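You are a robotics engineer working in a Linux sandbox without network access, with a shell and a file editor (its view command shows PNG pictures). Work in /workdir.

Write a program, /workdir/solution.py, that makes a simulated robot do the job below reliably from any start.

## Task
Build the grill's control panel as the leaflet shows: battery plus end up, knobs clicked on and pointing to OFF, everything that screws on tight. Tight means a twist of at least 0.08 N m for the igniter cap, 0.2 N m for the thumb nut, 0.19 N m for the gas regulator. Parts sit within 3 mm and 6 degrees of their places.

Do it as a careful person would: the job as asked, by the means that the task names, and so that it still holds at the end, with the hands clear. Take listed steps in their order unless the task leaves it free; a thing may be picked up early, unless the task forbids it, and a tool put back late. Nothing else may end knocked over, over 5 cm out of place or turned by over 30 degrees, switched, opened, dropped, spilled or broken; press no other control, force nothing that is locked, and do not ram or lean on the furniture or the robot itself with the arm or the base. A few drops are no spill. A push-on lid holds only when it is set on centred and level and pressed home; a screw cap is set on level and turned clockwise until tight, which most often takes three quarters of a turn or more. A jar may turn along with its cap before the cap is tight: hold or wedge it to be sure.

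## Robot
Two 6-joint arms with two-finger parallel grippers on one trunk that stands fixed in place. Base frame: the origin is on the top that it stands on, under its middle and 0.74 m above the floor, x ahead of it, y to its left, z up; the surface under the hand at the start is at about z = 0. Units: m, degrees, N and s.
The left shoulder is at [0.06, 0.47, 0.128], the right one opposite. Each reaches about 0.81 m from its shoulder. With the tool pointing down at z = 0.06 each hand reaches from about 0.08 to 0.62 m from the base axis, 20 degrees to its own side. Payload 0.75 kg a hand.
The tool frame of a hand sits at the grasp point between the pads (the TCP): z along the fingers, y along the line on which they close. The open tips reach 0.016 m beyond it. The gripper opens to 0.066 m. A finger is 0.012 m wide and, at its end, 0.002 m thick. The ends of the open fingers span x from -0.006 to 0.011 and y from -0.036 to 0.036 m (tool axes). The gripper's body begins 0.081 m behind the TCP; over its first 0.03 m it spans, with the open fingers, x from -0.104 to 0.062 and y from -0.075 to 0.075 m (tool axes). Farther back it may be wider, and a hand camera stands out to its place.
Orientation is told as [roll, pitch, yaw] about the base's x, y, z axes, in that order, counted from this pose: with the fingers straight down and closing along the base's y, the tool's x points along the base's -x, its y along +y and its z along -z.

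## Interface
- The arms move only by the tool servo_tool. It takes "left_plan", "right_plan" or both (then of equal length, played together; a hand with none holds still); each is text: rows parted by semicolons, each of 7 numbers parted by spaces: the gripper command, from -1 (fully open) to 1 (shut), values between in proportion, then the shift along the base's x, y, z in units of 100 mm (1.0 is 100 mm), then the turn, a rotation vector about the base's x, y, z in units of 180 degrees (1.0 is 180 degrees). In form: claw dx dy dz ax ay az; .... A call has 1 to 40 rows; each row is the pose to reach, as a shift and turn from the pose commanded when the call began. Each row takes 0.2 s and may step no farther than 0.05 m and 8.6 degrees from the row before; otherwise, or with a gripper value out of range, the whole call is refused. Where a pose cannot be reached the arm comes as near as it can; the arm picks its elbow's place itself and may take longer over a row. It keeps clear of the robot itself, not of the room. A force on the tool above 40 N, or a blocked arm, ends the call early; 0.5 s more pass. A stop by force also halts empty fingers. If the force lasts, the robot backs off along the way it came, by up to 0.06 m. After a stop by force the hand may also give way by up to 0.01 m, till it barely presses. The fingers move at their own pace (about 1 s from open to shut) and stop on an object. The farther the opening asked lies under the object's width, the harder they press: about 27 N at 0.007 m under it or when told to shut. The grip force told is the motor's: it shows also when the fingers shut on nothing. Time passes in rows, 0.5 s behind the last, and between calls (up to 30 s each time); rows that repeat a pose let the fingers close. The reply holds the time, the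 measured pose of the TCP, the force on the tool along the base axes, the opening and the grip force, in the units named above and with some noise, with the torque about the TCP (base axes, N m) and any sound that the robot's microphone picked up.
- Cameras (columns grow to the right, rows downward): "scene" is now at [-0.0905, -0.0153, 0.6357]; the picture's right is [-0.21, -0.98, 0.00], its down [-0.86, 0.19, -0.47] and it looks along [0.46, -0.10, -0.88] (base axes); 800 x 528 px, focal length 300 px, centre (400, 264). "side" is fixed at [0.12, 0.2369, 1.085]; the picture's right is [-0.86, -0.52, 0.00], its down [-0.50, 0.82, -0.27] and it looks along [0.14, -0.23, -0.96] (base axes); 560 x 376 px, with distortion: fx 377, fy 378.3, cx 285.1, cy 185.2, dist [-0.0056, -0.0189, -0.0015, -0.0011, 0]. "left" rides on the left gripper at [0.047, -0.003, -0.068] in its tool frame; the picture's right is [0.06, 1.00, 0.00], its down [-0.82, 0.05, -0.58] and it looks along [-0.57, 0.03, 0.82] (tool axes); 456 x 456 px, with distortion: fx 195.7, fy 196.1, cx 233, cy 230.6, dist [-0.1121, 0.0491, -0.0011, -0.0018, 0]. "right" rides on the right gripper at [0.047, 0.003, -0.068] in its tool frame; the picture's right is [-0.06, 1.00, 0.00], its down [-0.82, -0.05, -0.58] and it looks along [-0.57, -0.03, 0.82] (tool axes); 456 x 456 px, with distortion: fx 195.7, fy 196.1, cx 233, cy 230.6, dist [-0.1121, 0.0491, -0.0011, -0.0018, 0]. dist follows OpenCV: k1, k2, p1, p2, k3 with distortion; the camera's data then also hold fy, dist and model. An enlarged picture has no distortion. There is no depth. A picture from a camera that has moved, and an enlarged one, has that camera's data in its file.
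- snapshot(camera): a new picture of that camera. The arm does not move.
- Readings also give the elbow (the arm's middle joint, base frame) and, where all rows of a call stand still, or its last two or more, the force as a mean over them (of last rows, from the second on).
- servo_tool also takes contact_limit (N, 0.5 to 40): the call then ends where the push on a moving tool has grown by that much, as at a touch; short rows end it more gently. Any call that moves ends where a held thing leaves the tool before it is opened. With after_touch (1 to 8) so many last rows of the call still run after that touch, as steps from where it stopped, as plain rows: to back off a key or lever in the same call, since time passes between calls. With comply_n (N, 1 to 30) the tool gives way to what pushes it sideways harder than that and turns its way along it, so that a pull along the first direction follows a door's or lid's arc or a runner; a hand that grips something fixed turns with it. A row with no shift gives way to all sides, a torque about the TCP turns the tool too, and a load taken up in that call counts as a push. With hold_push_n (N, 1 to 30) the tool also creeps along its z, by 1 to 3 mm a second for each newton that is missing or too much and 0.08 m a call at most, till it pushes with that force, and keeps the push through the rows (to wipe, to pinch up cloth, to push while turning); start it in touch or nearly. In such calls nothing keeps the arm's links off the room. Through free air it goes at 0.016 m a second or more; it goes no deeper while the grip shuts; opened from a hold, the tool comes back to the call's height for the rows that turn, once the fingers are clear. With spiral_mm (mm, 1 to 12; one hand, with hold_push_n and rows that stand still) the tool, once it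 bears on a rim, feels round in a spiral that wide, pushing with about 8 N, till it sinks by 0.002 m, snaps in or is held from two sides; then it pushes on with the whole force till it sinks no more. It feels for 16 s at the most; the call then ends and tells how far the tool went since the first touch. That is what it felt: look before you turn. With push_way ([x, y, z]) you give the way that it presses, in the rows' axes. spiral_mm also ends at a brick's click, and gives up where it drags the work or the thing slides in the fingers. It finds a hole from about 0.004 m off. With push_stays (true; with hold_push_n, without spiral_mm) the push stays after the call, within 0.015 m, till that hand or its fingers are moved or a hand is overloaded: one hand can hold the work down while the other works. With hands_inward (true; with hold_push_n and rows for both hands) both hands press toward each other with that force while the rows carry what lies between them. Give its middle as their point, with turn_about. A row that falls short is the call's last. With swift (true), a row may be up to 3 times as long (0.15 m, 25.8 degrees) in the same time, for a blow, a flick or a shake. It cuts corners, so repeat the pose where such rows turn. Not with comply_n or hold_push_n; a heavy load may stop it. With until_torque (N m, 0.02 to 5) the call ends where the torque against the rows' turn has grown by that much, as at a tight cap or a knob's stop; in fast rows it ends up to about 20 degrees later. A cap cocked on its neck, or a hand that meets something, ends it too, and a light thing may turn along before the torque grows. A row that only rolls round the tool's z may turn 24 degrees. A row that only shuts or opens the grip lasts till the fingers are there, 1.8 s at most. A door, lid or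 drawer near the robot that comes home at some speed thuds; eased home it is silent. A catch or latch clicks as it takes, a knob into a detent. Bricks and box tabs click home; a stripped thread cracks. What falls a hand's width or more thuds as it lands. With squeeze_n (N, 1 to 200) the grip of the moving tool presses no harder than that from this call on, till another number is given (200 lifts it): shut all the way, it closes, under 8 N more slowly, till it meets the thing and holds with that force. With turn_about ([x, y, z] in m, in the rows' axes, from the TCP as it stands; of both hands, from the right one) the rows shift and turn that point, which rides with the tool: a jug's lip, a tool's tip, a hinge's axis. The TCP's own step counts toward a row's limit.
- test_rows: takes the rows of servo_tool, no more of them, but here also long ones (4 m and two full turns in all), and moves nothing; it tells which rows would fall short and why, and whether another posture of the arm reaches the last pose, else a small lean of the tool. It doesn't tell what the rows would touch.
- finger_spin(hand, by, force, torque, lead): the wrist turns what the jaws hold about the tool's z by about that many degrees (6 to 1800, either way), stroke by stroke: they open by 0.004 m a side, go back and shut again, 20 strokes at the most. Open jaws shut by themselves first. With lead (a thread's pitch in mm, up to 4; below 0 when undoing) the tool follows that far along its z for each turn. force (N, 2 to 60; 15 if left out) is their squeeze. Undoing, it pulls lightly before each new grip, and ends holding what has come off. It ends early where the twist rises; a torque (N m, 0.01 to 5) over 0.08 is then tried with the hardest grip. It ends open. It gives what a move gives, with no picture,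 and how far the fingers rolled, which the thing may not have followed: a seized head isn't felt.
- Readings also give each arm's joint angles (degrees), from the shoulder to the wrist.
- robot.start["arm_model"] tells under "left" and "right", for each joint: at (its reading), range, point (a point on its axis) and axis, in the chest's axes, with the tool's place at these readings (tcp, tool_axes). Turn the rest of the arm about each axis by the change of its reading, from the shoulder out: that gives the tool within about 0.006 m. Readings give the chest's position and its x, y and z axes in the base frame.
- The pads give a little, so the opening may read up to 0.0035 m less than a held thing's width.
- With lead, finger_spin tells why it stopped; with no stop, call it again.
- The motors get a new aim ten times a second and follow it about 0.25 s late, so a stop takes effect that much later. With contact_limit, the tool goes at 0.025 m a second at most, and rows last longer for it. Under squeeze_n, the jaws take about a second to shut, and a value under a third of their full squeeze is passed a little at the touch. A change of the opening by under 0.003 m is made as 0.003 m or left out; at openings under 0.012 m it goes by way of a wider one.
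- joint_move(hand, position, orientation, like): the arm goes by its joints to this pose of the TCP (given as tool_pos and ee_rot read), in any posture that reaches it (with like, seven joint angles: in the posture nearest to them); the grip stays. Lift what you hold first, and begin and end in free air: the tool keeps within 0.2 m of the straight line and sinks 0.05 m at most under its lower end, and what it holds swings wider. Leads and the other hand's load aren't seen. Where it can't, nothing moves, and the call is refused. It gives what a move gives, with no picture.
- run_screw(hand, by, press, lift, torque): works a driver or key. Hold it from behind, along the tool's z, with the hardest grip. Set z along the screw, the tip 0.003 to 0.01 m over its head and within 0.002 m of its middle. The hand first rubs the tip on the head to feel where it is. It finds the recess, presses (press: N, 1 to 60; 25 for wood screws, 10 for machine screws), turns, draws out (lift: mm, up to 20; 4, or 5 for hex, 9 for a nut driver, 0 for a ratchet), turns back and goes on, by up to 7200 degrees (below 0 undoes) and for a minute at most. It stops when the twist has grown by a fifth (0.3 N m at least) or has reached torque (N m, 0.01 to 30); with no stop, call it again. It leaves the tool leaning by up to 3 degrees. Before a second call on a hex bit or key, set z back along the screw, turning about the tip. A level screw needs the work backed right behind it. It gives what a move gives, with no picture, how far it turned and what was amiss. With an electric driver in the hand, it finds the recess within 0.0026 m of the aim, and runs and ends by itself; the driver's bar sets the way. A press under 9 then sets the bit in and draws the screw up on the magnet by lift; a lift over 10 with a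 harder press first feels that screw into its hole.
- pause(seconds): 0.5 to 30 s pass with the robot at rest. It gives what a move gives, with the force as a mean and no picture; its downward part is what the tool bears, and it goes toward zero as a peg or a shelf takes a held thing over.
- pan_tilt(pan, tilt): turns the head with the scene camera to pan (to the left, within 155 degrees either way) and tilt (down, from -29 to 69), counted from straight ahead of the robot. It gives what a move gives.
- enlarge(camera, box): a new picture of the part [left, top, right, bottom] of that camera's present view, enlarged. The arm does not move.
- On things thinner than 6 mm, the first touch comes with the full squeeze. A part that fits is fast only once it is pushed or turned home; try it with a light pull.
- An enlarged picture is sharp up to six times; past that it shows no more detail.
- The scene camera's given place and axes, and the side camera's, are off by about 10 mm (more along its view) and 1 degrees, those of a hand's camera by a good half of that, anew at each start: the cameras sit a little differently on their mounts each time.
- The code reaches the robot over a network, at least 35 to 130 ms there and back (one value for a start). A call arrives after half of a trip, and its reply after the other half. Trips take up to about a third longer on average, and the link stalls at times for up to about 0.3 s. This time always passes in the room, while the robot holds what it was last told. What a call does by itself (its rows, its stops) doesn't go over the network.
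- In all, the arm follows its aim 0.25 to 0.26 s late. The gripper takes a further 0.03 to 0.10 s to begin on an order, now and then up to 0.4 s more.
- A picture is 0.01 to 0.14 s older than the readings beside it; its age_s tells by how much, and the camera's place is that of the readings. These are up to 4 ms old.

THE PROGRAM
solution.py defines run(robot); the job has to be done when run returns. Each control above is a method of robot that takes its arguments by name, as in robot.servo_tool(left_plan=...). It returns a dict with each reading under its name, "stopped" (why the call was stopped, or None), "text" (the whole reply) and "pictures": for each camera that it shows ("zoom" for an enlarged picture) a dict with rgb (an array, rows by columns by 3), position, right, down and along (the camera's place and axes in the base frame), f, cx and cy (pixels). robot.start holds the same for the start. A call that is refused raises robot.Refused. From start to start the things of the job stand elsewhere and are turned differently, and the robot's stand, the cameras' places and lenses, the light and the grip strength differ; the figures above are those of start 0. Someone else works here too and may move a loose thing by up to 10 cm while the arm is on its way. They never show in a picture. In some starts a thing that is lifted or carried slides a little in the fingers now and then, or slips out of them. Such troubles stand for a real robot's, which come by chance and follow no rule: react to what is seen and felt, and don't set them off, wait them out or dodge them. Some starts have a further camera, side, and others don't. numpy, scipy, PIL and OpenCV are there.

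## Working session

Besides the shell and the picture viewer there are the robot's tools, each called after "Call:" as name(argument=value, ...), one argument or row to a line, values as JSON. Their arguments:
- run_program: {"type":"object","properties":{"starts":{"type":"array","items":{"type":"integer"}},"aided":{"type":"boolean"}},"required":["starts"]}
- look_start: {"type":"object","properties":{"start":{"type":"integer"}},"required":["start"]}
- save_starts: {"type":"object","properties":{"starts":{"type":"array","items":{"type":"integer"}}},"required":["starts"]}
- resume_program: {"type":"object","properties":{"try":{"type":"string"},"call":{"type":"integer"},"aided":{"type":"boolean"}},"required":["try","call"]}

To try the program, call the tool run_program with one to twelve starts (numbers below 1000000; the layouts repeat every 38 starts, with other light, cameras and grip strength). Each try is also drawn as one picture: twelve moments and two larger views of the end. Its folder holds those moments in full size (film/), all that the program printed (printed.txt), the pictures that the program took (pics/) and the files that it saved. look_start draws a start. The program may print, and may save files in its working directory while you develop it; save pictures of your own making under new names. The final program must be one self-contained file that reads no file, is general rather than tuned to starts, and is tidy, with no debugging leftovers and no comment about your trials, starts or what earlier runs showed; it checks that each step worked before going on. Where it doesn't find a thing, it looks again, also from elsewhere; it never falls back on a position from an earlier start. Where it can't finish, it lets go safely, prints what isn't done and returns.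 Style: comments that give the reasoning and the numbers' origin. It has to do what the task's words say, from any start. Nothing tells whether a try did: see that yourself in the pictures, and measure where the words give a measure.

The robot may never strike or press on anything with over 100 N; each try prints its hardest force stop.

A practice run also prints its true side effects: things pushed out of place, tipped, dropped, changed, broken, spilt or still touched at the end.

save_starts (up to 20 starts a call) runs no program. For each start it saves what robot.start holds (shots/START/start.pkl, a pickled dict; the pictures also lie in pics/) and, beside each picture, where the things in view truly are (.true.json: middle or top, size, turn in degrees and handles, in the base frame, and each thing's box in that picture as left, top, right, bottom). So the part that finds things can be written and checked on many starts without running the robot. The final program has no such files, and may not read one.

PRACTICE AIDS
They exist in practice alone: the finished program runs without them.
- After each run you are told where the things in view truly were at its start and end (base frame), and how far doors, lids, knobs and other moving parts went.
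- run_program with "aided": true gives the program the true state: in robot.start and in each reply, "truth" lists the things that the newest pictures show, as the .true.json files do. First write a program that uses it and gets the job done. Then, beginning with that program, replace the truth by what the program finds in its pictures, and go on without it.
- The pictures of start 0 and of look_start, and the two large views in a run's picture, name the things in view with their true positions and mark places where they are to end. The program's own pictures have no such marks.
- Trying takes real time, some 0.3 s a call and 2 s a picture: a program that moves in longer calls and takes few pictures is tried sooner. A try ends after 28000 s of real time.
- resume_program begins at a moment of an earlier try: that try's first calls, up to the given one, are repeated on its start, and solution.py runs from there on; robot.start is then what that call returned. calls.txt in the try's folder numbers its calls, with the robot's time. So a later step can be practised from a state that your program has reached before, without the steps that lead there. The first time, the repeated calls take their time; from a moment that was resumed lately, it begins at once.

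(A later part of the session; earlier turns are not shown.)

```bash
cd /workdir && cat src/p1_shape.py
```

```text
# ---------------------------------------------------------------------------------------------
# Shapes: what a thing looks like from any side
# ---------------------------------------------------------------------------------------------

class Shape:
    """A rigid thing made of convex solids and turned profiles, kept as points along its edges
    (to fit it to a picture), points on its faces (for its colours) and planes (for what it hides)."""

    def __init__(self, step=1.5):
        self.step = step
        self.edges = np.zeros((0, 13))      # point, direction, normals of both faces, rounding
        self.walls = np.zeros((0, 16))      # point on the axis, axes (3 x 3), radius, normal (r, z), side
        self.faces = np.zeros((0, 6))       # point, normal
        self.paint = []                     # colour name of each face point
        self.solids = []                    # planes of each convex solid
        self.hulls = []                     # and its corners

    def _along(self, a, b, step=None):
        n = int(length(b - a) / (step or self.step) + 0.731)
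        return a + (b - a) * ((np.arange(n) + 0.5) / max(n, 1))[:, None]

    def _edge(self, p, t, n1, n2, rounding=0.0):
        rows = np.empty((len(p), 13))
        rows[:, :3], rows[:, 3:6], rows[:, 6:9], rows[:, 9:12], rows[:, 12] = p, t, n1, n2, rounding
        self.edges = np.vstack([self.edges, rows])

    def _face(self, p, n, paint):
        self.faces = np.vstack([self.faces, np.hstack([p, np.broadcast_to(n, p.shape)])])
        self.paint += [paint] * len(p)

    def block(self, corners):
        """A convex solid that hides what is behind it and shows no edges of its own."""
        planes = ConvexHull(corners).equations
        self.solids.append(planes[np.sort(np.unique(planes.round(3) + 0.0, axis=0, return_index=True)[1])])
        self.hulls.append(np.asarray(corners, float))
        return self.solids[-1]

    def solid(self, corners, paint, rounding=0.0):
        """The convex hull of the corners, grown by the rounding."""
        corners = np.array(corners, float)
        planes = self.block(corners)
        on = np.abs(corners @ planes[:, :3].T + planes[:, 3]) < 0.02
        for i, j in itertools.combinations(range(len(corners)), 2):
            sides = planes[on[i] & on[j], :3]
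            if len(sides) == 2 and sides[0] @ sides[1] < 0.95:
                sides = sides[np.argsort(sides @ (1.0, 2.1, 4.3))]
                self._edge(self._along(corners[i], corners[j]), unit(corners[j] - corners[i]), *sides, rounding)
        for plane, ring in zip(planes, on.T):
            n, rim = plane[:3], corners[ring]
            u = unit(rim[1] - rim[0])
            uv = np.array([u, np.cross(n, u)])
            flat = (rim - rim[0]) @ uv.T
            grid = [self._along(lo[None], hi[None], 2 * self.step)[:, 0] for lo, hi in zip(flat.min(0), flat.max(0))]
            p = rim[0] + np.reshape(list(itertools.product(*grid)), (-1, 2)) @ uv
            self._face(p[(p @ planes[:, :3].T + planes[:, 3]).max(1) < 0.05] + n * rounding, n, paint)
        planes[:, 3] -= 0.7 * rounding
        return self

    def box(self, xs, ys, zs, paint, rounding=0.0):
        spans = [(min(s) + rounding, max(s) - rounding) for s in (xs, ys, zs)]
        return self.solid(list(itertools.product(*spans)), paint, rounding)

    def turned(self, profile, paint, at=(0, 0, 0), axis=Z, hides=True):
        """A profile of (radius, height) points, listed up the outside, turned about an axis."""
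        profile = np.array(profile, float)
        frame = pose(at, swing(Z, axis))
        R = frame[:3, :3]
        way = unit(np.diff(profile, axis=0))
        normals = np.c_[way[:, 1], -way[:, 0]]

        def ring(radius, step):
            a = np.linspace(0, 2 * np.pi, max(8, int(2 * np.pi * radius / step)), endpoint=False)
            return np.c_[np.cos(a), np.sin(a), 0 * a]

        for (r, h), before, after in zip(profile[1:-1], normals[:-1], normals[1:]):
            out = ring(r, self.step)
            self._edge(carry(frame, out * r + Z * h), np.cross(Z, out) @ R.T,
                       *[(out * n[0] + Z * n[1]) @ R.T for n in (before, after)])
        paints = [paint] * len(way) if isinstance(paint, str) else paint
        for a, b, n, name in zip(profile[:-1], profile[1:], normals, paints):
            for r, h in self._along(a, b, 2 * self.step):
                out = ring(r, 2 * self.step)
                self._face(carry(frame, out * r + Z * h), (out * n[0] + Z * n[1]) @ R.T, name)
            if n[0] > 0.05:
                rows = [np.r_[carry(frame, Z * h), R.T.ravel(), r, n, side]
                        for r, h in self._along(a, b) for side in (-1, 1)]
                self.walls = np.vstack([self.walls] + rows)
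                if hides:
                    out = ring(2.0, 1.0)
                    self.block(carry(frame, np.vstack([out * r + Z * h for r, h in (a, b)])))
        return self

    def line(self, points, normal):
        """A drawn outline that shows from the normal's side."""
        points = np.array(points, float)
        for a, b in zip(points[:-1], points[1:]):
            self._edge(self._along(a, b), unit(b - a), normal, normal)
        return self

    def stripe(self, xs, ys, z, paint, edges=True):
        """A stripe on a top face."""
        (x0, x1), (y0, y1) = xs, ys
        inset = (x1 - x0 > y1 - y0) * np.array([0, (y1 - y0) / 2, 0]) + (x1 - x0 <= y1 - y0) * X * (x1 - x0) / 2
        self._face(self._along((x0, y0, z) + inset, (x1, y1, z) - inset), Z, paint)
        return self.line([(x0, y0, z), (x1, y0, z), (x1, y1, z), (x0, y1, z), (x0, y0, z)], Z) if edges else self

    def add(self, other, T):
        """Takes in another shape that stands at pose T."""
        def placed(rows, vectors):
            rows = rows.copy()
            for k in range(0, 3 * vectors, 3):
                rows[:, k:k + 3] = rows[:, k:k + 3] @ T[:3, :3].T + (T[:3, 3] if k == 0 else 0)
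            return rows

        self.edges = np.vstack([self.edges, placed(other.edges, 4)])
        self.walls = np.vstack([self.walls, placed(other.walls, 4)])
        self.faces = np.vstack([self.faces, placed(other.faces, 2)])
        self.hulls = self.hulls + [carry(T, hull) for hull in other.hulls]
        self.paint = self.paint + other.paint
        self.solids = self.solids + [planes @ inv(T) for planes in other.solids]
        return self

    def bounds(self, margin=0.0):
        """The corners of the box around it."""
        points = np.vstack(self.hulls)
        return corners(*zip(points.min(0) - margin, points.max(0) + margin))

    def cloud(self):
        """Points all over it, about 5 mm apart."""
        points = np.vstack(self.hulls + [self.edges[:, :3], self.faces[:, :3]])
        return points[np.unique(np.round(points / 5), axis=0, return_index=True)[1]]

    def distance(self, points):
        """How far each point lies outside, at the least."""
        return np.min([(planes[:, :3] @ points.T + planes[:, 3:]).max(0) for planes in self.solids], axis=0)

    def outline(self, eye):
        """Points and directions of the edges that face an eye, and which of them these are."""
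        p, t, n1, n2, rounding = np.split(self.edges, [3, 6, 9, 12], axis=1)
        to_eye = unit(eye - p)
        f1, f2 = (n1 * to_eye).sum(1), (n2 * to_eye).sum(1)
        # A rounded edge shows where its surface turns away from the eye, or else at its middle.
        limb = unit(np.cross(t, to_eye))
        limb *= np.sign((limb * (n1 + n2)).sum(1))[:, None]
        crease = np.minimum(f1, f2) > 0
        p = p + rounding * np.where(crease[:, None], unit(n1 + n2), limb)
        shows = (np.maximum(f1, f2) > 0) & ~(crease & (rounding[:, 0] > 0.9))
        # A turned wall shows where it is seen edge on.
        centre, ex, ey, ez, r, nr, nz, side = np.split(self.walls, [3, 6, 9, 12, 13, 14, 15], axis=1)
        cx, cy, cz = (((eye - centre) * e).sum(1, keepdims=True) for e in (ex, ey, ez))
        cosine = (r - nz * cz / nr) / np.maximum(np.hypot(cx, cy), 1e-6)
        a = np.arctan2(cy, cx) + side * np.arccos(np.clip(cosine, -1, 1))
        out = np.cos(a) * ex + np.sin(a) * ey
        return (np.vstack([p, centre + r * out]), np.vstack([t, nr * ez - nz * out]),
                np.r_[shows, np.abs(cosine[:, 0]) < 0.98])

    def hides(self, eye, points, margin=-0.25):
        """Which points lie behind one of the solids, these grown by the margin."""
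        hidden = np.zeros(len(points), bool)
        rays = (points - eye).T
        for planes in self.solids:
            height = (planes[:, :3] @ eye + planes[:, 3] - margin)[:, None]
            rate = planes[:, :3] @ rays
            cut = -height / np.where(rate == 0, 1e-9, rate)
            enter = np.where(rate < 0, cut, 0).max(0)
            leave = np.where(rate >= 0, cut, 1).min(0)
            hidden |= enter < leave
        return hidden


# ---------------------------------------------------------------------------------------------
# Pictures, and fitting a shape to them
# ---------------------------------------------------------------------------------------------

SHRINK = 3      # searches run on a grid this many pixels wide


class View:
    """An enlarged (hence undistorted) picture with its camera's pose."""

    def __init__(self, picture, camera):
        self.rgb = np.asarray(picture["rgb"])
        self.smooth = cv2.GaussianBlur(self.rgb.astype(np.float32), (0, 0), 0.9)
        self.camera = camera
        self.f = float(picture["f"])
        self.centre = np.array([picture["cx"], picture["cy"]], float) - 0.5
        self.size = np.array(self.rgb.shape[1::-1])

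    def edge_field(self):
        """The direction of the edge at each place of a coarse grid, as a vector at twice its angle."""
        small = cv2.resize(self.smooth, None, fx=1 / SHRINK, fy=1 / SHRINK, interpolation=cv2.INTER_AREA)
        gx, gy = (cv2.Sobel(small, cv2.CV_32F, *d) / 8 for d in ((1, 0), (0, 1)))
        strength = (gx * gx + gy * gy).sum(2) + 40.0
        return np.dstack([(gx * gx - gy * gy).sum(2), 2 * (gx * gy).sum(2)]) / strength[..., None]

    def tint(self):
        """Red over blue, green over both, and brightness, as logarithms: a colour cast only shifts them."""
        r, g, b = np.moveaxis(np.log(self.smooth + 6), -1, 0)
        return np.dstack([r - b, g - (r + b) / 2, (r + g + b) / 3])

    def project(self, points):
        p = carry(inv(self.camera), points)
        return self.centre + self.f * p[..., :2] / np.maximum(p[..., 2:], 1.0)

    def at_height(self, pixels, z):
        rays = (np.asarray(pixels) - self.centre) / self.f @ self.camera[:3, :2].T + self.camera[:3, 2]
        return self.camera[:3, 3] + rays * (z - self.camera[2, 3]) / rays[..., 2:]

    def silhouette(self, shape, T, margin=0.0):
        """The pixels that a shape at pose T covers, grown by a margin in millimetres."""
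        mask = np.zeros(self.rgb.shape[:2], np.uint8)
        for hull in shape.hulls:
            points = carry(T, hull)
            depth = carry(inv(self.camera), points)[:, 2]
            if depth.min() > 20:
                rim = cv2.convexHull(np.round(np.clip(self.project(points), -2e4, 2e4)).astype(np.int32))
                cv2.fillConvexPoly(mask, rim, 1)
                cv2.polylines(mask, [rim], True, 1, 1 + int(2 * margin * self.f / depth.mean()))
        return mask > 0

    def covers(self, pixels, border=2):
        return ((pixels > border) & (pixels < self.size - 1 - border)).all(-1)

    def unhidden(self, shape, T, points, others):
        """Which points of a shape at pose T are in the picture and behind nothing."""
        eye = self.camera[:3, 3]
        world = carry(T, points)
        index = np.flatnonzero(self.covers(self.project(world)))
        index = index[~shape.hides(carry(inv(T), eye), points[index])]
        for other, where, margin in others:
            back = inv(where)
            index = index[~other.hides(carry(back, eye), carry(back, world[index]), margin)]
        return index

    def outline(self, shape, T, others=()):
        """The visible edge points of a shape at pose T, and their directions, in its own frame."""
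        p, t, shows = shape.outline(carry(inv(T), self.camera[:3, 3]))
        index = np.flatnonzero(shows)
        index = index[self.unhidden(shape, T, p[index], others)]
        return p[index], t[index], index

    def across(self, T, p, t):
        """Pixels of edge points, and the direction across the edge at each."""
        pixels = self.project(carry(T, p))
        along = unit(self.project(carry(T, p + 0.1 * t)) - pixels)
        return pixels, np.c_[-along[:, 1], along[:, 0]]

    def find_edges(self, pixels, normals, reach):
        """For each pixel, how far along its normal a colour step lies, and how clear it is (0 to 1)."""
        steps = np.arange(-int(reach) - 3, int(reach) + 4, dtype=float)
        line = pixels[:, None] + steps[:, None] * normals[:, None]
        profile = 0
        for aside in (-2, 0, 2):
            grid = (line + aside * normals[:, None, ::-1] * (1, -1)).astype(np.float32)
            profile = profile + cv2.remap(self.smooth, grid, None, cv2.INTER_LINEAR, borderMode=cv2.BORDER_REPLICATE)
        slope = np.linalg.norm(profile[:, 2:] - profile[:, :-2], axis=2) / 6
        before, here, after = slope[:, :-2], slope[:, 1:-1], slope[:, 2:]
        offset = steps[2:-2] + np.clip(0.5 * (before - after) / np.minimum(before - 2 * here + after, -1e-6), -0.5, 0.5)
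        # Grain gives slopes of about 1.5 grey levels a pixel; true edges give 5 to 100.
        clear = np.where((here >= before) & (here > after), here ** 2 / (here ** 2 + 30.0), 0) * (here > 2.0)
        best = np.argmax(clear * here ** 0.3 * np.exp(-(offset / reach) ** 2), axis=1)
        rows = np.arange(len(pixels))
        return offset[rows, best], clear[rows, best]


class Fit:
    """A fitted pose; support is the share of the expected edges that were found at it."""

    def __init__(self, T, support, count, information):
        self.T, self.support, self.count, self.information = T, support, count, information


def fit(shape, T, views, spread, others=(), reaches=(12, 8, 5, 3, 2.5, 2), expected=None):
    """Moves a shape from pose T until its edges lie on those of the pictures (Gauss-Newton).
    spread tells how far each shift and turn, in the outer axes, may lie from the expected pose."""
    expected = T if expected is None else expected
    prior = np.diag(1 / np.square(np.array(spread, float)))
    information, support, count = prior, 0.0, 0
    for reach in reaches:
        rows, misses, weights = [], [], []
        for view, part in zip(views, shape if isinstance(shape, list) else itertools.repeat(shape)):
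            p, t, _ = view.outline(part, T, others)
            if len(p) == 0:
                continue
            pixels, normals = view.across(T, p, t)
            offset, clear = view.find_edges(pixels, normals, reach)
            world = carry(T, p)
            q = carry(inv(view.camera), world)
            pull = np.c_[normals, -(normals * q[:, :2]).sum(1) / q[:, 2]] * view.f / q[:, 2:]
            pull = pull @ view.camera[:3, :3].T
            rows.append(np.c_[pull, np.radians(np.cross(world - T[:3, 3], pull))])
            misses.append(offset)
            weights.append(clear)
        if not rows:
            return Fit(T, 0.0, 0, prior)
        J, miss, clear = np.vstack(rows), np.concatenate(misses), np.concatenate(weights)
        step, drift = np.zeros(6), gap(expected, T)
        for scale in np.geomspace(reach, max(reach / 4, 0.8), 5):
            # Neighbouring points err alike, so each counts as if it were good to about 2 pixels.
            weight = clear / (1 + ((miss - J @ step) / scale) ** 2) ** 2 / 4
            information = J.T @ (J * weight[:, None]) + prior
            step = np.linalg.solve(information, J.T @ (weight * miss) - prior @ drift)
        T = moved(T, step)
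        support, count = float(np.mean(np.minimum(2 * clear, 1) * (np.abs(miss - J @ step) < 1.6))), len(miss)
    return Fit(T, support, count, information)


def search(shape, T, view, reach, others=()):
    """Slides a shape's outline over a picture, by up to reach millimetres. Returns how well the
    edge directions agree at the best place (0 to 1), and the pose moved there."""
    p, t, _ = view.outline(shape, T, others)
    if len(p) < 10:
        return 0.0, T
    pixels, n = view.across(T, p, t)
    middle = carry(T, p.mean(0))
    cells = np.round((pixels + 0.5) / SHRINK - 0.5).astype(int)
    low, high = cells.min(0), cells.max(0) + 1
    pad = int(min(reach * view.f / length(middle - view.camera[:3, 3]), 400) / SHRINK) + 1
    pattern = np.zeros((*(high - low)[::-1], 2), np.float32)
    np.add.at(pattern, tuple((cells - low).T[::-1]), np.c_[n[:, 0] ** 2 - n[:, 1] ** 2, 2 * n[:, 0] * n[:, 1]])
    field = np.pad(view.edge_field, ((pad, pad + 1), (pad, pad + 1), (0, 0)))
    score = cv2.matchTemplate(field[low[1]:high[1] + 2 * pad, low[0]:high[0] + 2 * pad], pattern, cv2.TM_CCORR)
    _, best, _, at = cv2.minMaxLoc(score)
    there = view.at_height(view.project(middle) + (np.array(at) - pad) * SHRINK, middle[2])
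    return best / len(p), shifted(T, there - middle)


def locate(shape, guesses, view, reach, spread, others=(), tries=3):
    """The best fit near any of the guessed poses."""
    found = sorted((search(shape, T, view, reach, others) for T in guesses), key=lambda each: -each[0])
    # A far shift changes the perspective, so the search is made once more from where it ended.
    starts = [search(shape, T, view, reach / 4, others)[1] for _, T in found[:tries]]
    return max((fit(shape, T, [view], spread, others) for T in starts), key=lambda each: each.support)
```

```bash
cd /workdir && cat src/p2_things.py src/p4_bench.py
```

```text
# ---------------------------------------------------------------------------------------------
# The things of the job. Sizes were measured by fitting these shapes to enlarged pictures. Each
# has its origin under its middle; the manifold's x runs to the igniter's end, its y away from the pipe.
# ---------------------------------------------------------------------------------------------

STEMS, POCKET, STUDS, INLET = (-57, 5, 67), 133, (-110, 180), -173      # places along the manifold


def manifold_shape():
    shape = Shape(2).box((-200, 200), (-34, 34), (12, 20), "steel", 0.5)
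    for span in ((-180, -150), (155, 185)):
        shape.box(span, (-55, 55), (0, 12), "black", 2)
    shape.box((-186, -160), (-27, 13), (20, 40), "black", 2)
    shape.turned([(5.8, 40), (5.8, 53), (5, 54), (0, 54)], "brass", at=(INLET, 0, 0))
    shape.turned([(5.5, -160), (5.5, 82.5), (0, 82.5)], "black", at=(0, -20.5, 25.5), axis=X)
    for x in STUDS:
        shape.box((x - 10, x + 10), (-18, 18), (20, 56), "steel", 0.7)
        shape.turned([(2.9, 56), (2.9, 70), (1.9, 71), (0, 71)], "steel", at=(x, 0, 0))

    def wall(x, inward, half, span, top, paint):
        section = [(0, 20), (3.2, 20), (3.2, top), (2.4, top), (0, top - 2.2)]
        shape.solid([(x, 0, z) - inward * (half + out) + np.cross(Z, inward) * end
                     for out, z in section for end in span], paint)

    for x, (long, wide, top, paint) in [(x, (12.8, 11.9, 33, "black")) for x in STEMS] + [
            (POCKET, (16.7, 13.7, 30.8, "steel"))]:
        for inward in (X, -X):
            wall(x, inward, long, (-wide - 3.2, wide + 3.2), top, paint)
        wall(x, Y, wide, (-long, long), top, paint)
        for span in [(-long, -5.5), (5.5, long)] if paint == "black" else [(-long, long)]:
            wall(x, -Y, wide, span, top, paint)
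    return shape


def valve_shape():
    shape = Shape(1).box((-11.79, 11.79), (-10.98, 10.98), (0, 25.42), "brass", 3 / 4)
    shape.solid([(7.04 * np.sin(a), 7.04 * np.cos(a), z) for a in np.radians(np.arange(0, 360, 60))
                 for z in (25.42, 29.82)], "brass")
    shape.turned([(3.46, 29.82), (3.46, 60.49), (2.17, 62), (0, 62)], "brass")
    return shape.turned([(4.39, 10.98), (4.39, 21.46), (1.96, 25.15), (0, 25.15)], "brass", at=(0, 0, 7.37), axis=Y)


def igniter_shape():
    shape = Shape(1).box((-16, 16), (-12.97, 12.97), (0, 9.45), "blue", 3 / 4)
    for side in (-1, 1):
        shape.box((side * 9.17, side * 16), (-12.97, 12.97), (0, 26.28), "blue", 3 / 4)
    return shape.turned([(10.53, 9.45), (10.53, 52.29), (8.84, 52.29), (7.90, 50.56)], "blue")


def panel_shape():
    shape = Shape(2)
    holes = [(-145, 3.5), (-92, 11.5), (-30, 11.5), (32, 11.5), (98, 11.5), (145, 3.5)]
    for x, radius in holes:
        around = np.linspace(0, 2 * np.pi, int(3 * radius))
        shape.line(np.c_[x + radius * np.cos(around), radius * np.sin(around), 14 + 0 * around], Z)
    ends = [-162] + [x + side * radius for x, radius in holes for side in (-1, 1)] + [162]
    for span in zip(ends[::2], ends[1::2]):
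        shape.block(corners(span, (-13, 13), (11, 14)))
    for side in (-1, 1):
        shape.block(corners((-162, 162), (side * 13, side * 29), (11, 14)))
        shape.block(corners((-162, 162), (side * 27, side * 29), (0, 14)))
        shape.line([(-162, side * 28.4, 14), (162, side * 28.4, 14)], Z)
        shape.line([(-162, side * 29, 0), (162, side * 29, 0)], side * Y)
        shape.line([(side * 162, -29, 14), (side * 162, 29, 14)], Z)
        shape.stripe((-150, 150), (side * 16, side * 16), 14, "red", edges=False)
    shape.line([(-128, -23.9, 14), (128, -23.9, 14)], Z)
    return shape.stripe((-125, 125), (-27.5, -24), 14, "white", edges=False)


def nut_shape():
    profile = [(3.46, 0.56), (3.41, 0), (6.69, 0), (6.69, 4.59), (12.36, 4.59), (12.36, 14.71), (4.15, 14.71), (3.45, 13.97)]
    return Shape(1).turned(profile, "steel")


def bezel_shape():
    profile = [(5.30, 5.01), (5.30, 2.41), (7.44, 0), (9.98, 0), (11.11, 1.39), (11.11, 5.84), (21.27, 5.84), (21.27, 13.91),
               (5.94, 13.91), (5.35, 12.69)]
    return Shape(1).turned(profile, "steel")


def knob_shape():
    shape = Shape(1).turned([(3.54, 1.01), (4.86, 0), (17.03, 0), (17.03, 7.84), (0, 7.84)], "black")
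    shape.box((-7.09, 7.09), (-16.71, 16.71), (5, 26.40), "black", 2.73)
    return shape.stripe((-1.73, 1.73), (1.97, 15.76), 26.40, "white")


def battery_shape():
    return Shape(1).turned([(0, 0), (7.01, 0), (7.01, 33.49), (7.01, 48.36), (2.39, 48.36), (2.39, 50), (0, 50)],
                           ["green"] * 2 + ["white"] * 4)


def cap_shape():
    return Shape(1).turned([(10.03, 1.47), (10.62, 0), (14.20, 0), (14.20, 24.84), (8.86, 24.84), (8.86, 29), (0, 29)],
                           ["black"] * 4 + ["red"] * 2)


def regulator_shape():
    return Shape(1).turned([(6.48, 1.50), (7.18, 0), (11.98, 0), (11.98, 14.76), (23.08, 21.01), (23.08, 33.91), (12.49, 41.08),
                            (12.49, 52.88), (9.28, 52.88), (8.59, 51.38)],
                           ["brass"] * 3 + ["steel"] * 3 + ["brass"] * 3)


def stand_shape():
    shape = Shape(1).box((-20.01, 20.01), (-20.02, 20.02), (0, 4.01), "wood")
    return shape.turned([(11.01, 4.01), (11.01, 20.01), (8.01, 20.01), (7.51, 18.01)], "wood")


def leaflet_shape():
    """The leaflet leans back by 30 degrees; its origin is the middle of its foot."""
    sheet = Shape(5).box((-210, 210), (0, 300), (-3, 0), "paper")
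    for x in np.linspace(-201, 201, 5):
        sheet.line([(x, 9, 0), (x, 270, 0)], Z)
    for y in np.linspace(9, 270, 4):
        sheet.line([(-201, y, 0), (201, y, 0)], Z)
    return Shape().add(sheet, pose(turn=X * 60))


def robot_shape():
    """The head's post, which leans back, and the arms' bases."""
    shape = Shape(5).turned([(56, 0), (56, 12), (45, 12), (45, 45), (0, 45)], "black")
    shape.turned([(26, 0), (26, 300)], "black", axis=(-0.3, 0, 1))
    for y in (-470, 470):
        shape.turned([(108, 0), (108, 10), (72, 10), (72, 85), (50, 85), (50, 170), (0, 170)], "black", at=(60, y, 0))
        shape.box((-140, 0), (y - 60, y + 60), (0, 70), "black")
    return shape


@functools.lru_cache(maxsize=None)
def hand_shape(width):
    """The room that the hand takes up, in the tool's frame: fingers, rail, camera, bracket and wrist."""
    shape = Shape()
    rings = [((-2, 8), (0, 2), 16), ((-10, 14), (0, 12), -6), ((-25, 24), (6, 27), -50), ((-25, 24), (6, 28), -81)]
    rings = [corners(xs, ys, [z]) + Y * width / 2 for xs, ys, z in rings]
    for side in (-1, 1):
        shape.block(np.vstack(rings[:2]) * (1, side, 1))
        shape.block(np.vstack(rings[1:]) * (1, side, 1))
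    for spans in [((-38, 38), (-75, 75), (-81, -111)), ((45, 70), (-14, 14), (-55, -111)),
                  ((-104, 0), (-26, 26), (-83, -135)), ((-40, 40), (-40, 40), (-111, -235))]:
        shape.block(corners(*spans))
    return shape


@functools.lru_cache(maxsize=None)
def fingers_shape(width):
    """The edges of both fingers that the hand's camera sees, in the tool's frame, and what they hide."""
    shape = Shape(0.6)
    rim = np.array([(13.71, 13.95, -11.82), (8.03, 1.65, 16.23), (8.03, 0.05, 16.23), (-1.70, -0.07, 15.91),
                    (-25.59, 6.62, -49.48)])
    window = np.array([(4.83, 3.55, -17.74), (1.86, 1.82, -1.20), (-15.68, 6.72, -49.56)])
    root = np.array([(24, 6.7, -50), (24, 26, -50), (-24, 26, -50), (-1.7, 1.65, 16)])
    for side in (-1, 1):
        placed = [(points + Y * width / 2) * (1, side, 1) for points in (rim, window, root)]
        shape.line(placed[0], unit(X - Z)).line(placed[1], unit(X - Z))
        shape.block(np.vstack(placed))
    return shape


MANIFOLD, LEAFLET, ROBOT = manifold_shape(), leaflet_shape(), robot_shape()


class Kind:
    """A kind of part, and how it is handled.
    period: the turn after which it looks the same (0 if it is round)
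    seats: its places on the manifold, as (x, height of its foot)
    grips: (turn of the hand, width, height of the fingertips over its foot, and a cost if second best)
    waist: (width, height) of a round piece by which it can be taken however it lies
    steady: the lean from which it still settles on its foot, about half of the one that topples it
    mouth, rest: how far over its seat it first meets the work, and how far it stands before it is fastened
    slack: read at less than this over its rest, it is in; about half the height at which it can hang
    onto: the part that it goes on, if any
    torque: what is tight (N m), if it screws on; clicks: whether it is pressed on until it clicks"""

    def __init__(self, name, shape, period, seats=(), grips=(), waist=None, steady=0, mouth=0, rest=0, slack=6.0,
                 onto=None, torque=0.0, clicks=False):
        self.name, self.shape, self.period, self.grips = name, shape, period, grips
        self.seats = [pose((x, 0, z)) for x, z in seats]
        self.waist, self.steady, self.mouth, self.rest, self.slack = waist, steady, mouth, rest, slack
        self.onto, self.torque, self.clicks = onto, torque, clicks
        self.skin = np.vstack(shape.hulls + [shape.edges[:, :3], shape.faces[:, :3]])
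        self.height = self.skin[:, 2].max()
        self.radius = np.linalg.norm(self.skin[:, :2], axis=1).max()
        self.turns = np.array([pose(turn=Z * yaw) for yaw in range(0, 360, period or 15)])

    def lying(self, R):
        """Its pose on the table when it is turned by R and has its middle over the origin."""
        return pose(np.r_[-R[:2, 2] * self.height / 2, -(self.skin @ R[2, :3]).min()], R[:3, :3])

    def misfit(self, A, B):
        """The angle between two poses of it, leaving out the turns after which it looks the same."""
        if not self.period:
            return angle_between(A[:3, 2], B[:3, 2])
        return min(length(gap(A @ turn, B)[3:]) for turn in self.turns)


ALL_ROUND = range(0, 360, 15)
VALVE = Kind("valve", valve_shape(), 360, [(x, 20) for x in STEMS],
             [(90, 23.5, 16), (270, 23.5, 16), (0, 21.5, 16), (180, 21.5, 16)] + [(a, 7, 36, 40) for a in ALL_ROUND],
             waist=(7, 41), steady=16, mouth=13)
IGNITER = Kind("igniter", igniter_shape(), 180, [(POCKET, 20)], [(a, 20.5, 32) for a in ALL_ROUND],
               waist=(20.5, 39), steady=16, mouth=10)
PANEL = Kind("panel", panel_shape(), 360, [(35, 45)], [(0, 58, 3), (180, 58, 3)], mouth=16, slack=4)
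NUT = Kind("thumb nut", nut_shape(), 0, [(x, 59) for x in STUDS], [(0, 24.5, 4)],
           waist=(24.5, 9.5), steady=16, mouth=12, rest=6, slack=4, torque=0.2)
BEZEL = Kind("bezel", bezel_shape(), 0, [(x, 53) for x in STEMS], [(0, 42, 5.5)],
             waist=(42, 9.6), steady=22, mouth=30, rest=2, onto=PANEL)
KNOB = Kind("knob", knob_shape(), 360, [(x, 67.7) for x in STEMS],
            [(90, 14, 11), (270, 14, 11), (0, 33, 11), (180, 33, 11)] + [(a, 33.5, 2.5, 30) for a in ALL_ROUND],
            waist=(33.5, 6.5), steady=36, mouth=16, rest=2, onto=VALVE, clicks=True)
BATTERY = Kind("battery", battery_shape(), 0, [(POCKET, 30)], [(0, 14, 43)], waist=(14, 30), mouth=41, slack=12, onto=IGNITER)
CAP = Kind("igniter cap", cap_shape(), 0, [(POCKET, 62)], [(0, 29, 12)],
           waist=(29, 14), steady=22, mouth=9.5, rest=3, slack=4.5, onto=IGNITER, torque=0.08)
REGULATOR = Kind("regulator", regulator_shape(), 0, [(INLET, 40)], [(0, 46, 22)],
                 waist=(46, 27.5), steady=10, mouth=13, rest=4, slack=5.5, torque=0.19)
STAND = Kind("stand", stand_shape(), 90)
LEAFLET_ORDER = [VALVE, IGNITER, PANEL, NUT, BEZEL, KNOB, BATTERY, CAP, REGULATOR]
STEPS = [(kind, seat) for kind in LEAFLET_ORDER for seat in kind.seats]


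class Thing:
    def __init__(self, kind, T):
        self.kind, self.T = kind, T
        self.sure = False       # whether a hand's camera has confirmed which way it lies

    @property
    def middle(self):
        return carry(self.T, Z * self.kind.height / 2)

    @property
    def raised(self):
        """Whether it lies on the work rather than on the table."""
        return carry(self.T, self.kind.skin)[:, 2].min() > 10


# ---------------------------------------------------------------------------------------------
# The bench: where the manifold is, and how far the arms and cameras are off
# ---------------------------------------------------------------------------------------------

# How far each joint may read off: these make up the 2 to 6 degrees that the tool is said to be off.
JOINT_SPREAD = np.array([1.0, 0.7, 0.8, 2.2, 1.5, 3.0])


class Bench:
    def __init__(self, robot):
        self.robot = robot
        self.arms = [Arm(robot, side) for side in ("left", "right")]
        self.head = Head(robot)
        self.random = np.random.default_rng(0)
        self.manifold = self.leaflet = None
        self.loose = []                     # things on the table
        self.mounted = []                   # things on the manifold, with poses in its frame
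        self.work = MANIFOLD                # the manifold with all that is on it

    def scenery(self, but=None):
        """Everything that stands about, as (shape, pose)."""
        return [(self.work, self.manifold), (LEAFLET, self.leaflet), (ROBOT, pose())] + [
            (thing.kind.shape, thing.T) for thing in self.loose if thing is not but]

    def spot_manifold(self):
        """Finds the manifold in a wide picture, however it is turned."""
        view = self.head.look(corners((150, 520), (-380, 420), [0]))
        guesses = [pose((330, y, 0), Z * yaw) for y in (-120, 20, 160) for yaw in range(0, 360, 3)]
        rough = locate(self.work, guesses, view, 130, (20, 20, 10, 1, 1, 5), tries=5)
        view = self.head.look(carry(rough.T, MANIFOLD.bounds(25)))
        found = locate(self.work, [spun(rough.T, yaw) for yaw in (-2, 0, 2)], view, 25, (20, 20, 10, 1, 1, 5))
        if found.support < 0.45:
            raise Setback("the manifold is not to be seen")
        # The camera's height is off, the table's is not: slide the manifold along the line of sight onto it.
        self.manifold = pose(view.at_height(view.project(found.T[:3, 3]), 0), Z * yaw_of(found.T))
        return view, found.T

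    def check_manifold(self):
        """Looks whether the manifold still stands where it stood, and follows it if not."""
        view = self.head.look(carry(self.manifold, self.work.bounds(40)))
        found = locate(self.work, [self.manifold], view, 6, (5, 5, 1, 0.2, 0.2, 1))
        if found.support < 0.5:
            self.spot_manifold()
        elif np.abs(gap(self.manifold, found.T)[[0, 1, 5]] * (1, 1, 3)).max() > 3:
            self.manifold = pose(found.T[:3, 3] * (1, 1, 0), Z * yaw_of(found.T))

    def spot_leaflet(self):
        view = self.head.look(carry(self.manifold, corners((-340, 340), (150, 450), (0, 270))))
        guesses = [self.manifold @ pose((x, 250, 0), Z * yaw) for x in (-100, 100) for yaw in range(-30, 31, 2)]
        self.leaflet = locate(LEAFLET, guesses, view, 120, (20, 20, 3, 1, 1, 4)).T

    def viewpoints(self, arm):
        """Four poses well above the manifold that see much of it and differ in every joint."""
        along = carry(self.manifold, corners(np.linspace(-200, 200, 11), [0], [30]))
        chosen = []
        for wanted in [(0, 0, 190), (75, 20, 150), (-75, -10, 150), (0, -20, 140)]:
            roll, tilt, height = wanted
            options = []
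            for x, y in itertools.product(range(-180, 181, 45), range(-120, 61, 30)):
                at = carry(self.manifold, (x, y, height))
                T = hand_pose(at, roll + yaw_of(self.manifold) + 90, tilt)
                if arm.leeway(T) > 8 and length((at - arm.shoulder)[:2]) > 260:
                    p = carry(inv(T @ arm.mount), along)
                    u, v = p[:, 0] / p[:, 2], p[:, 1] / p[:, 2]
                    seen = (p[:, 2] > 0) & (np.abs(u) < 0.9) & (v > -0.9) & ((v < -0.2) | (np.abs(u) < 0.3))
                    options.append(((seen / p[:, 2]).sum(), T))
            chosen += [max(options, key=lambda each: each[0])[1]] if options else []
        return chosen

    def calibrate(self):
        """Solves for both arms' joint errors and the manifold's place, from its pose in several pictures."""
        for arm in self.arms:
            arm.run(arm.sweep(arm.tool, arm.rest))
            arm.find_camera()
        head_view, in_head_view = self.spot_manifold()
        spotted, sights = self.manifold, []
        spread = np.r_[JOINT_SPREAD, JOINT_SPREAD, 15, 15, 1.5]
        state, covariance = np.zeros(15), np.diag(spread ** 2)

        def manifold_at(x):
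            return moved(spotted, np.r_[x[12:14], 0, 0, 0, x[14]])

        def camera_at(x, k, read):
            return self.arms[k].place(read + x[6 * k:6 * k + 6]) @ self.arms[k].mount

        def misses(x):
            # A sight is good to about 1 mm and a third of a degree.
            return np.concatenate([x / spread] + [
                gap(manifold_at(x) @ near, camera_at(x, k, read) @ seen @ near) * np.repeat((1, 3), 3)
                for k, read, seen, near in sights])

        for k, arm in enumerate(self.arms):
            count = len(sights)
            for T in self.viewpoints(arm):
                arm.run(arm.sweep(arm.tool, T))
                view = arm.look(carry(self.manifold, MANIFOLD.bounds(10)))
                guesses = [view.camera @ inv(camera_at(x, k, arm.read)) @ manifold_at(x)
                           for x in self.random.multivariate_normal(state, covariance, 40)]
                found = locate(MANIFOLD, guesses, view, 30, (15, 15, 15, 5, 5, 5), [arm.fingers()], tries=4)
                if found.support < 0.55:
                    continue
                near = pose((np.clip(carry(inv(found.T), view.camera[:3, 3])[0], -150, 150), 0, 30))
                sights.append((k, arm.read, inv(view.camera) @ found.T, near))
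                solved = least_squares(misses, state, loss="soft_l1", f_scale=2)
                state, covariance = solved.x, np.linalg.inv(solved.jac.T @ solved.jac)
                self.manifold = manifold_at(state)
                self.arms[0].error, self.arms[1].error = state[:6], state[6:12]
            arm.run(arm.sweep(arm.tool, arm.rest))
            if len(sights) < count + 2:
                raise Setback(f"the {arm.side} camera does not show the manifold clearly")
        self.head.find_camera(head_view, MANIFOLD, self.manifold, in_head_view)
```

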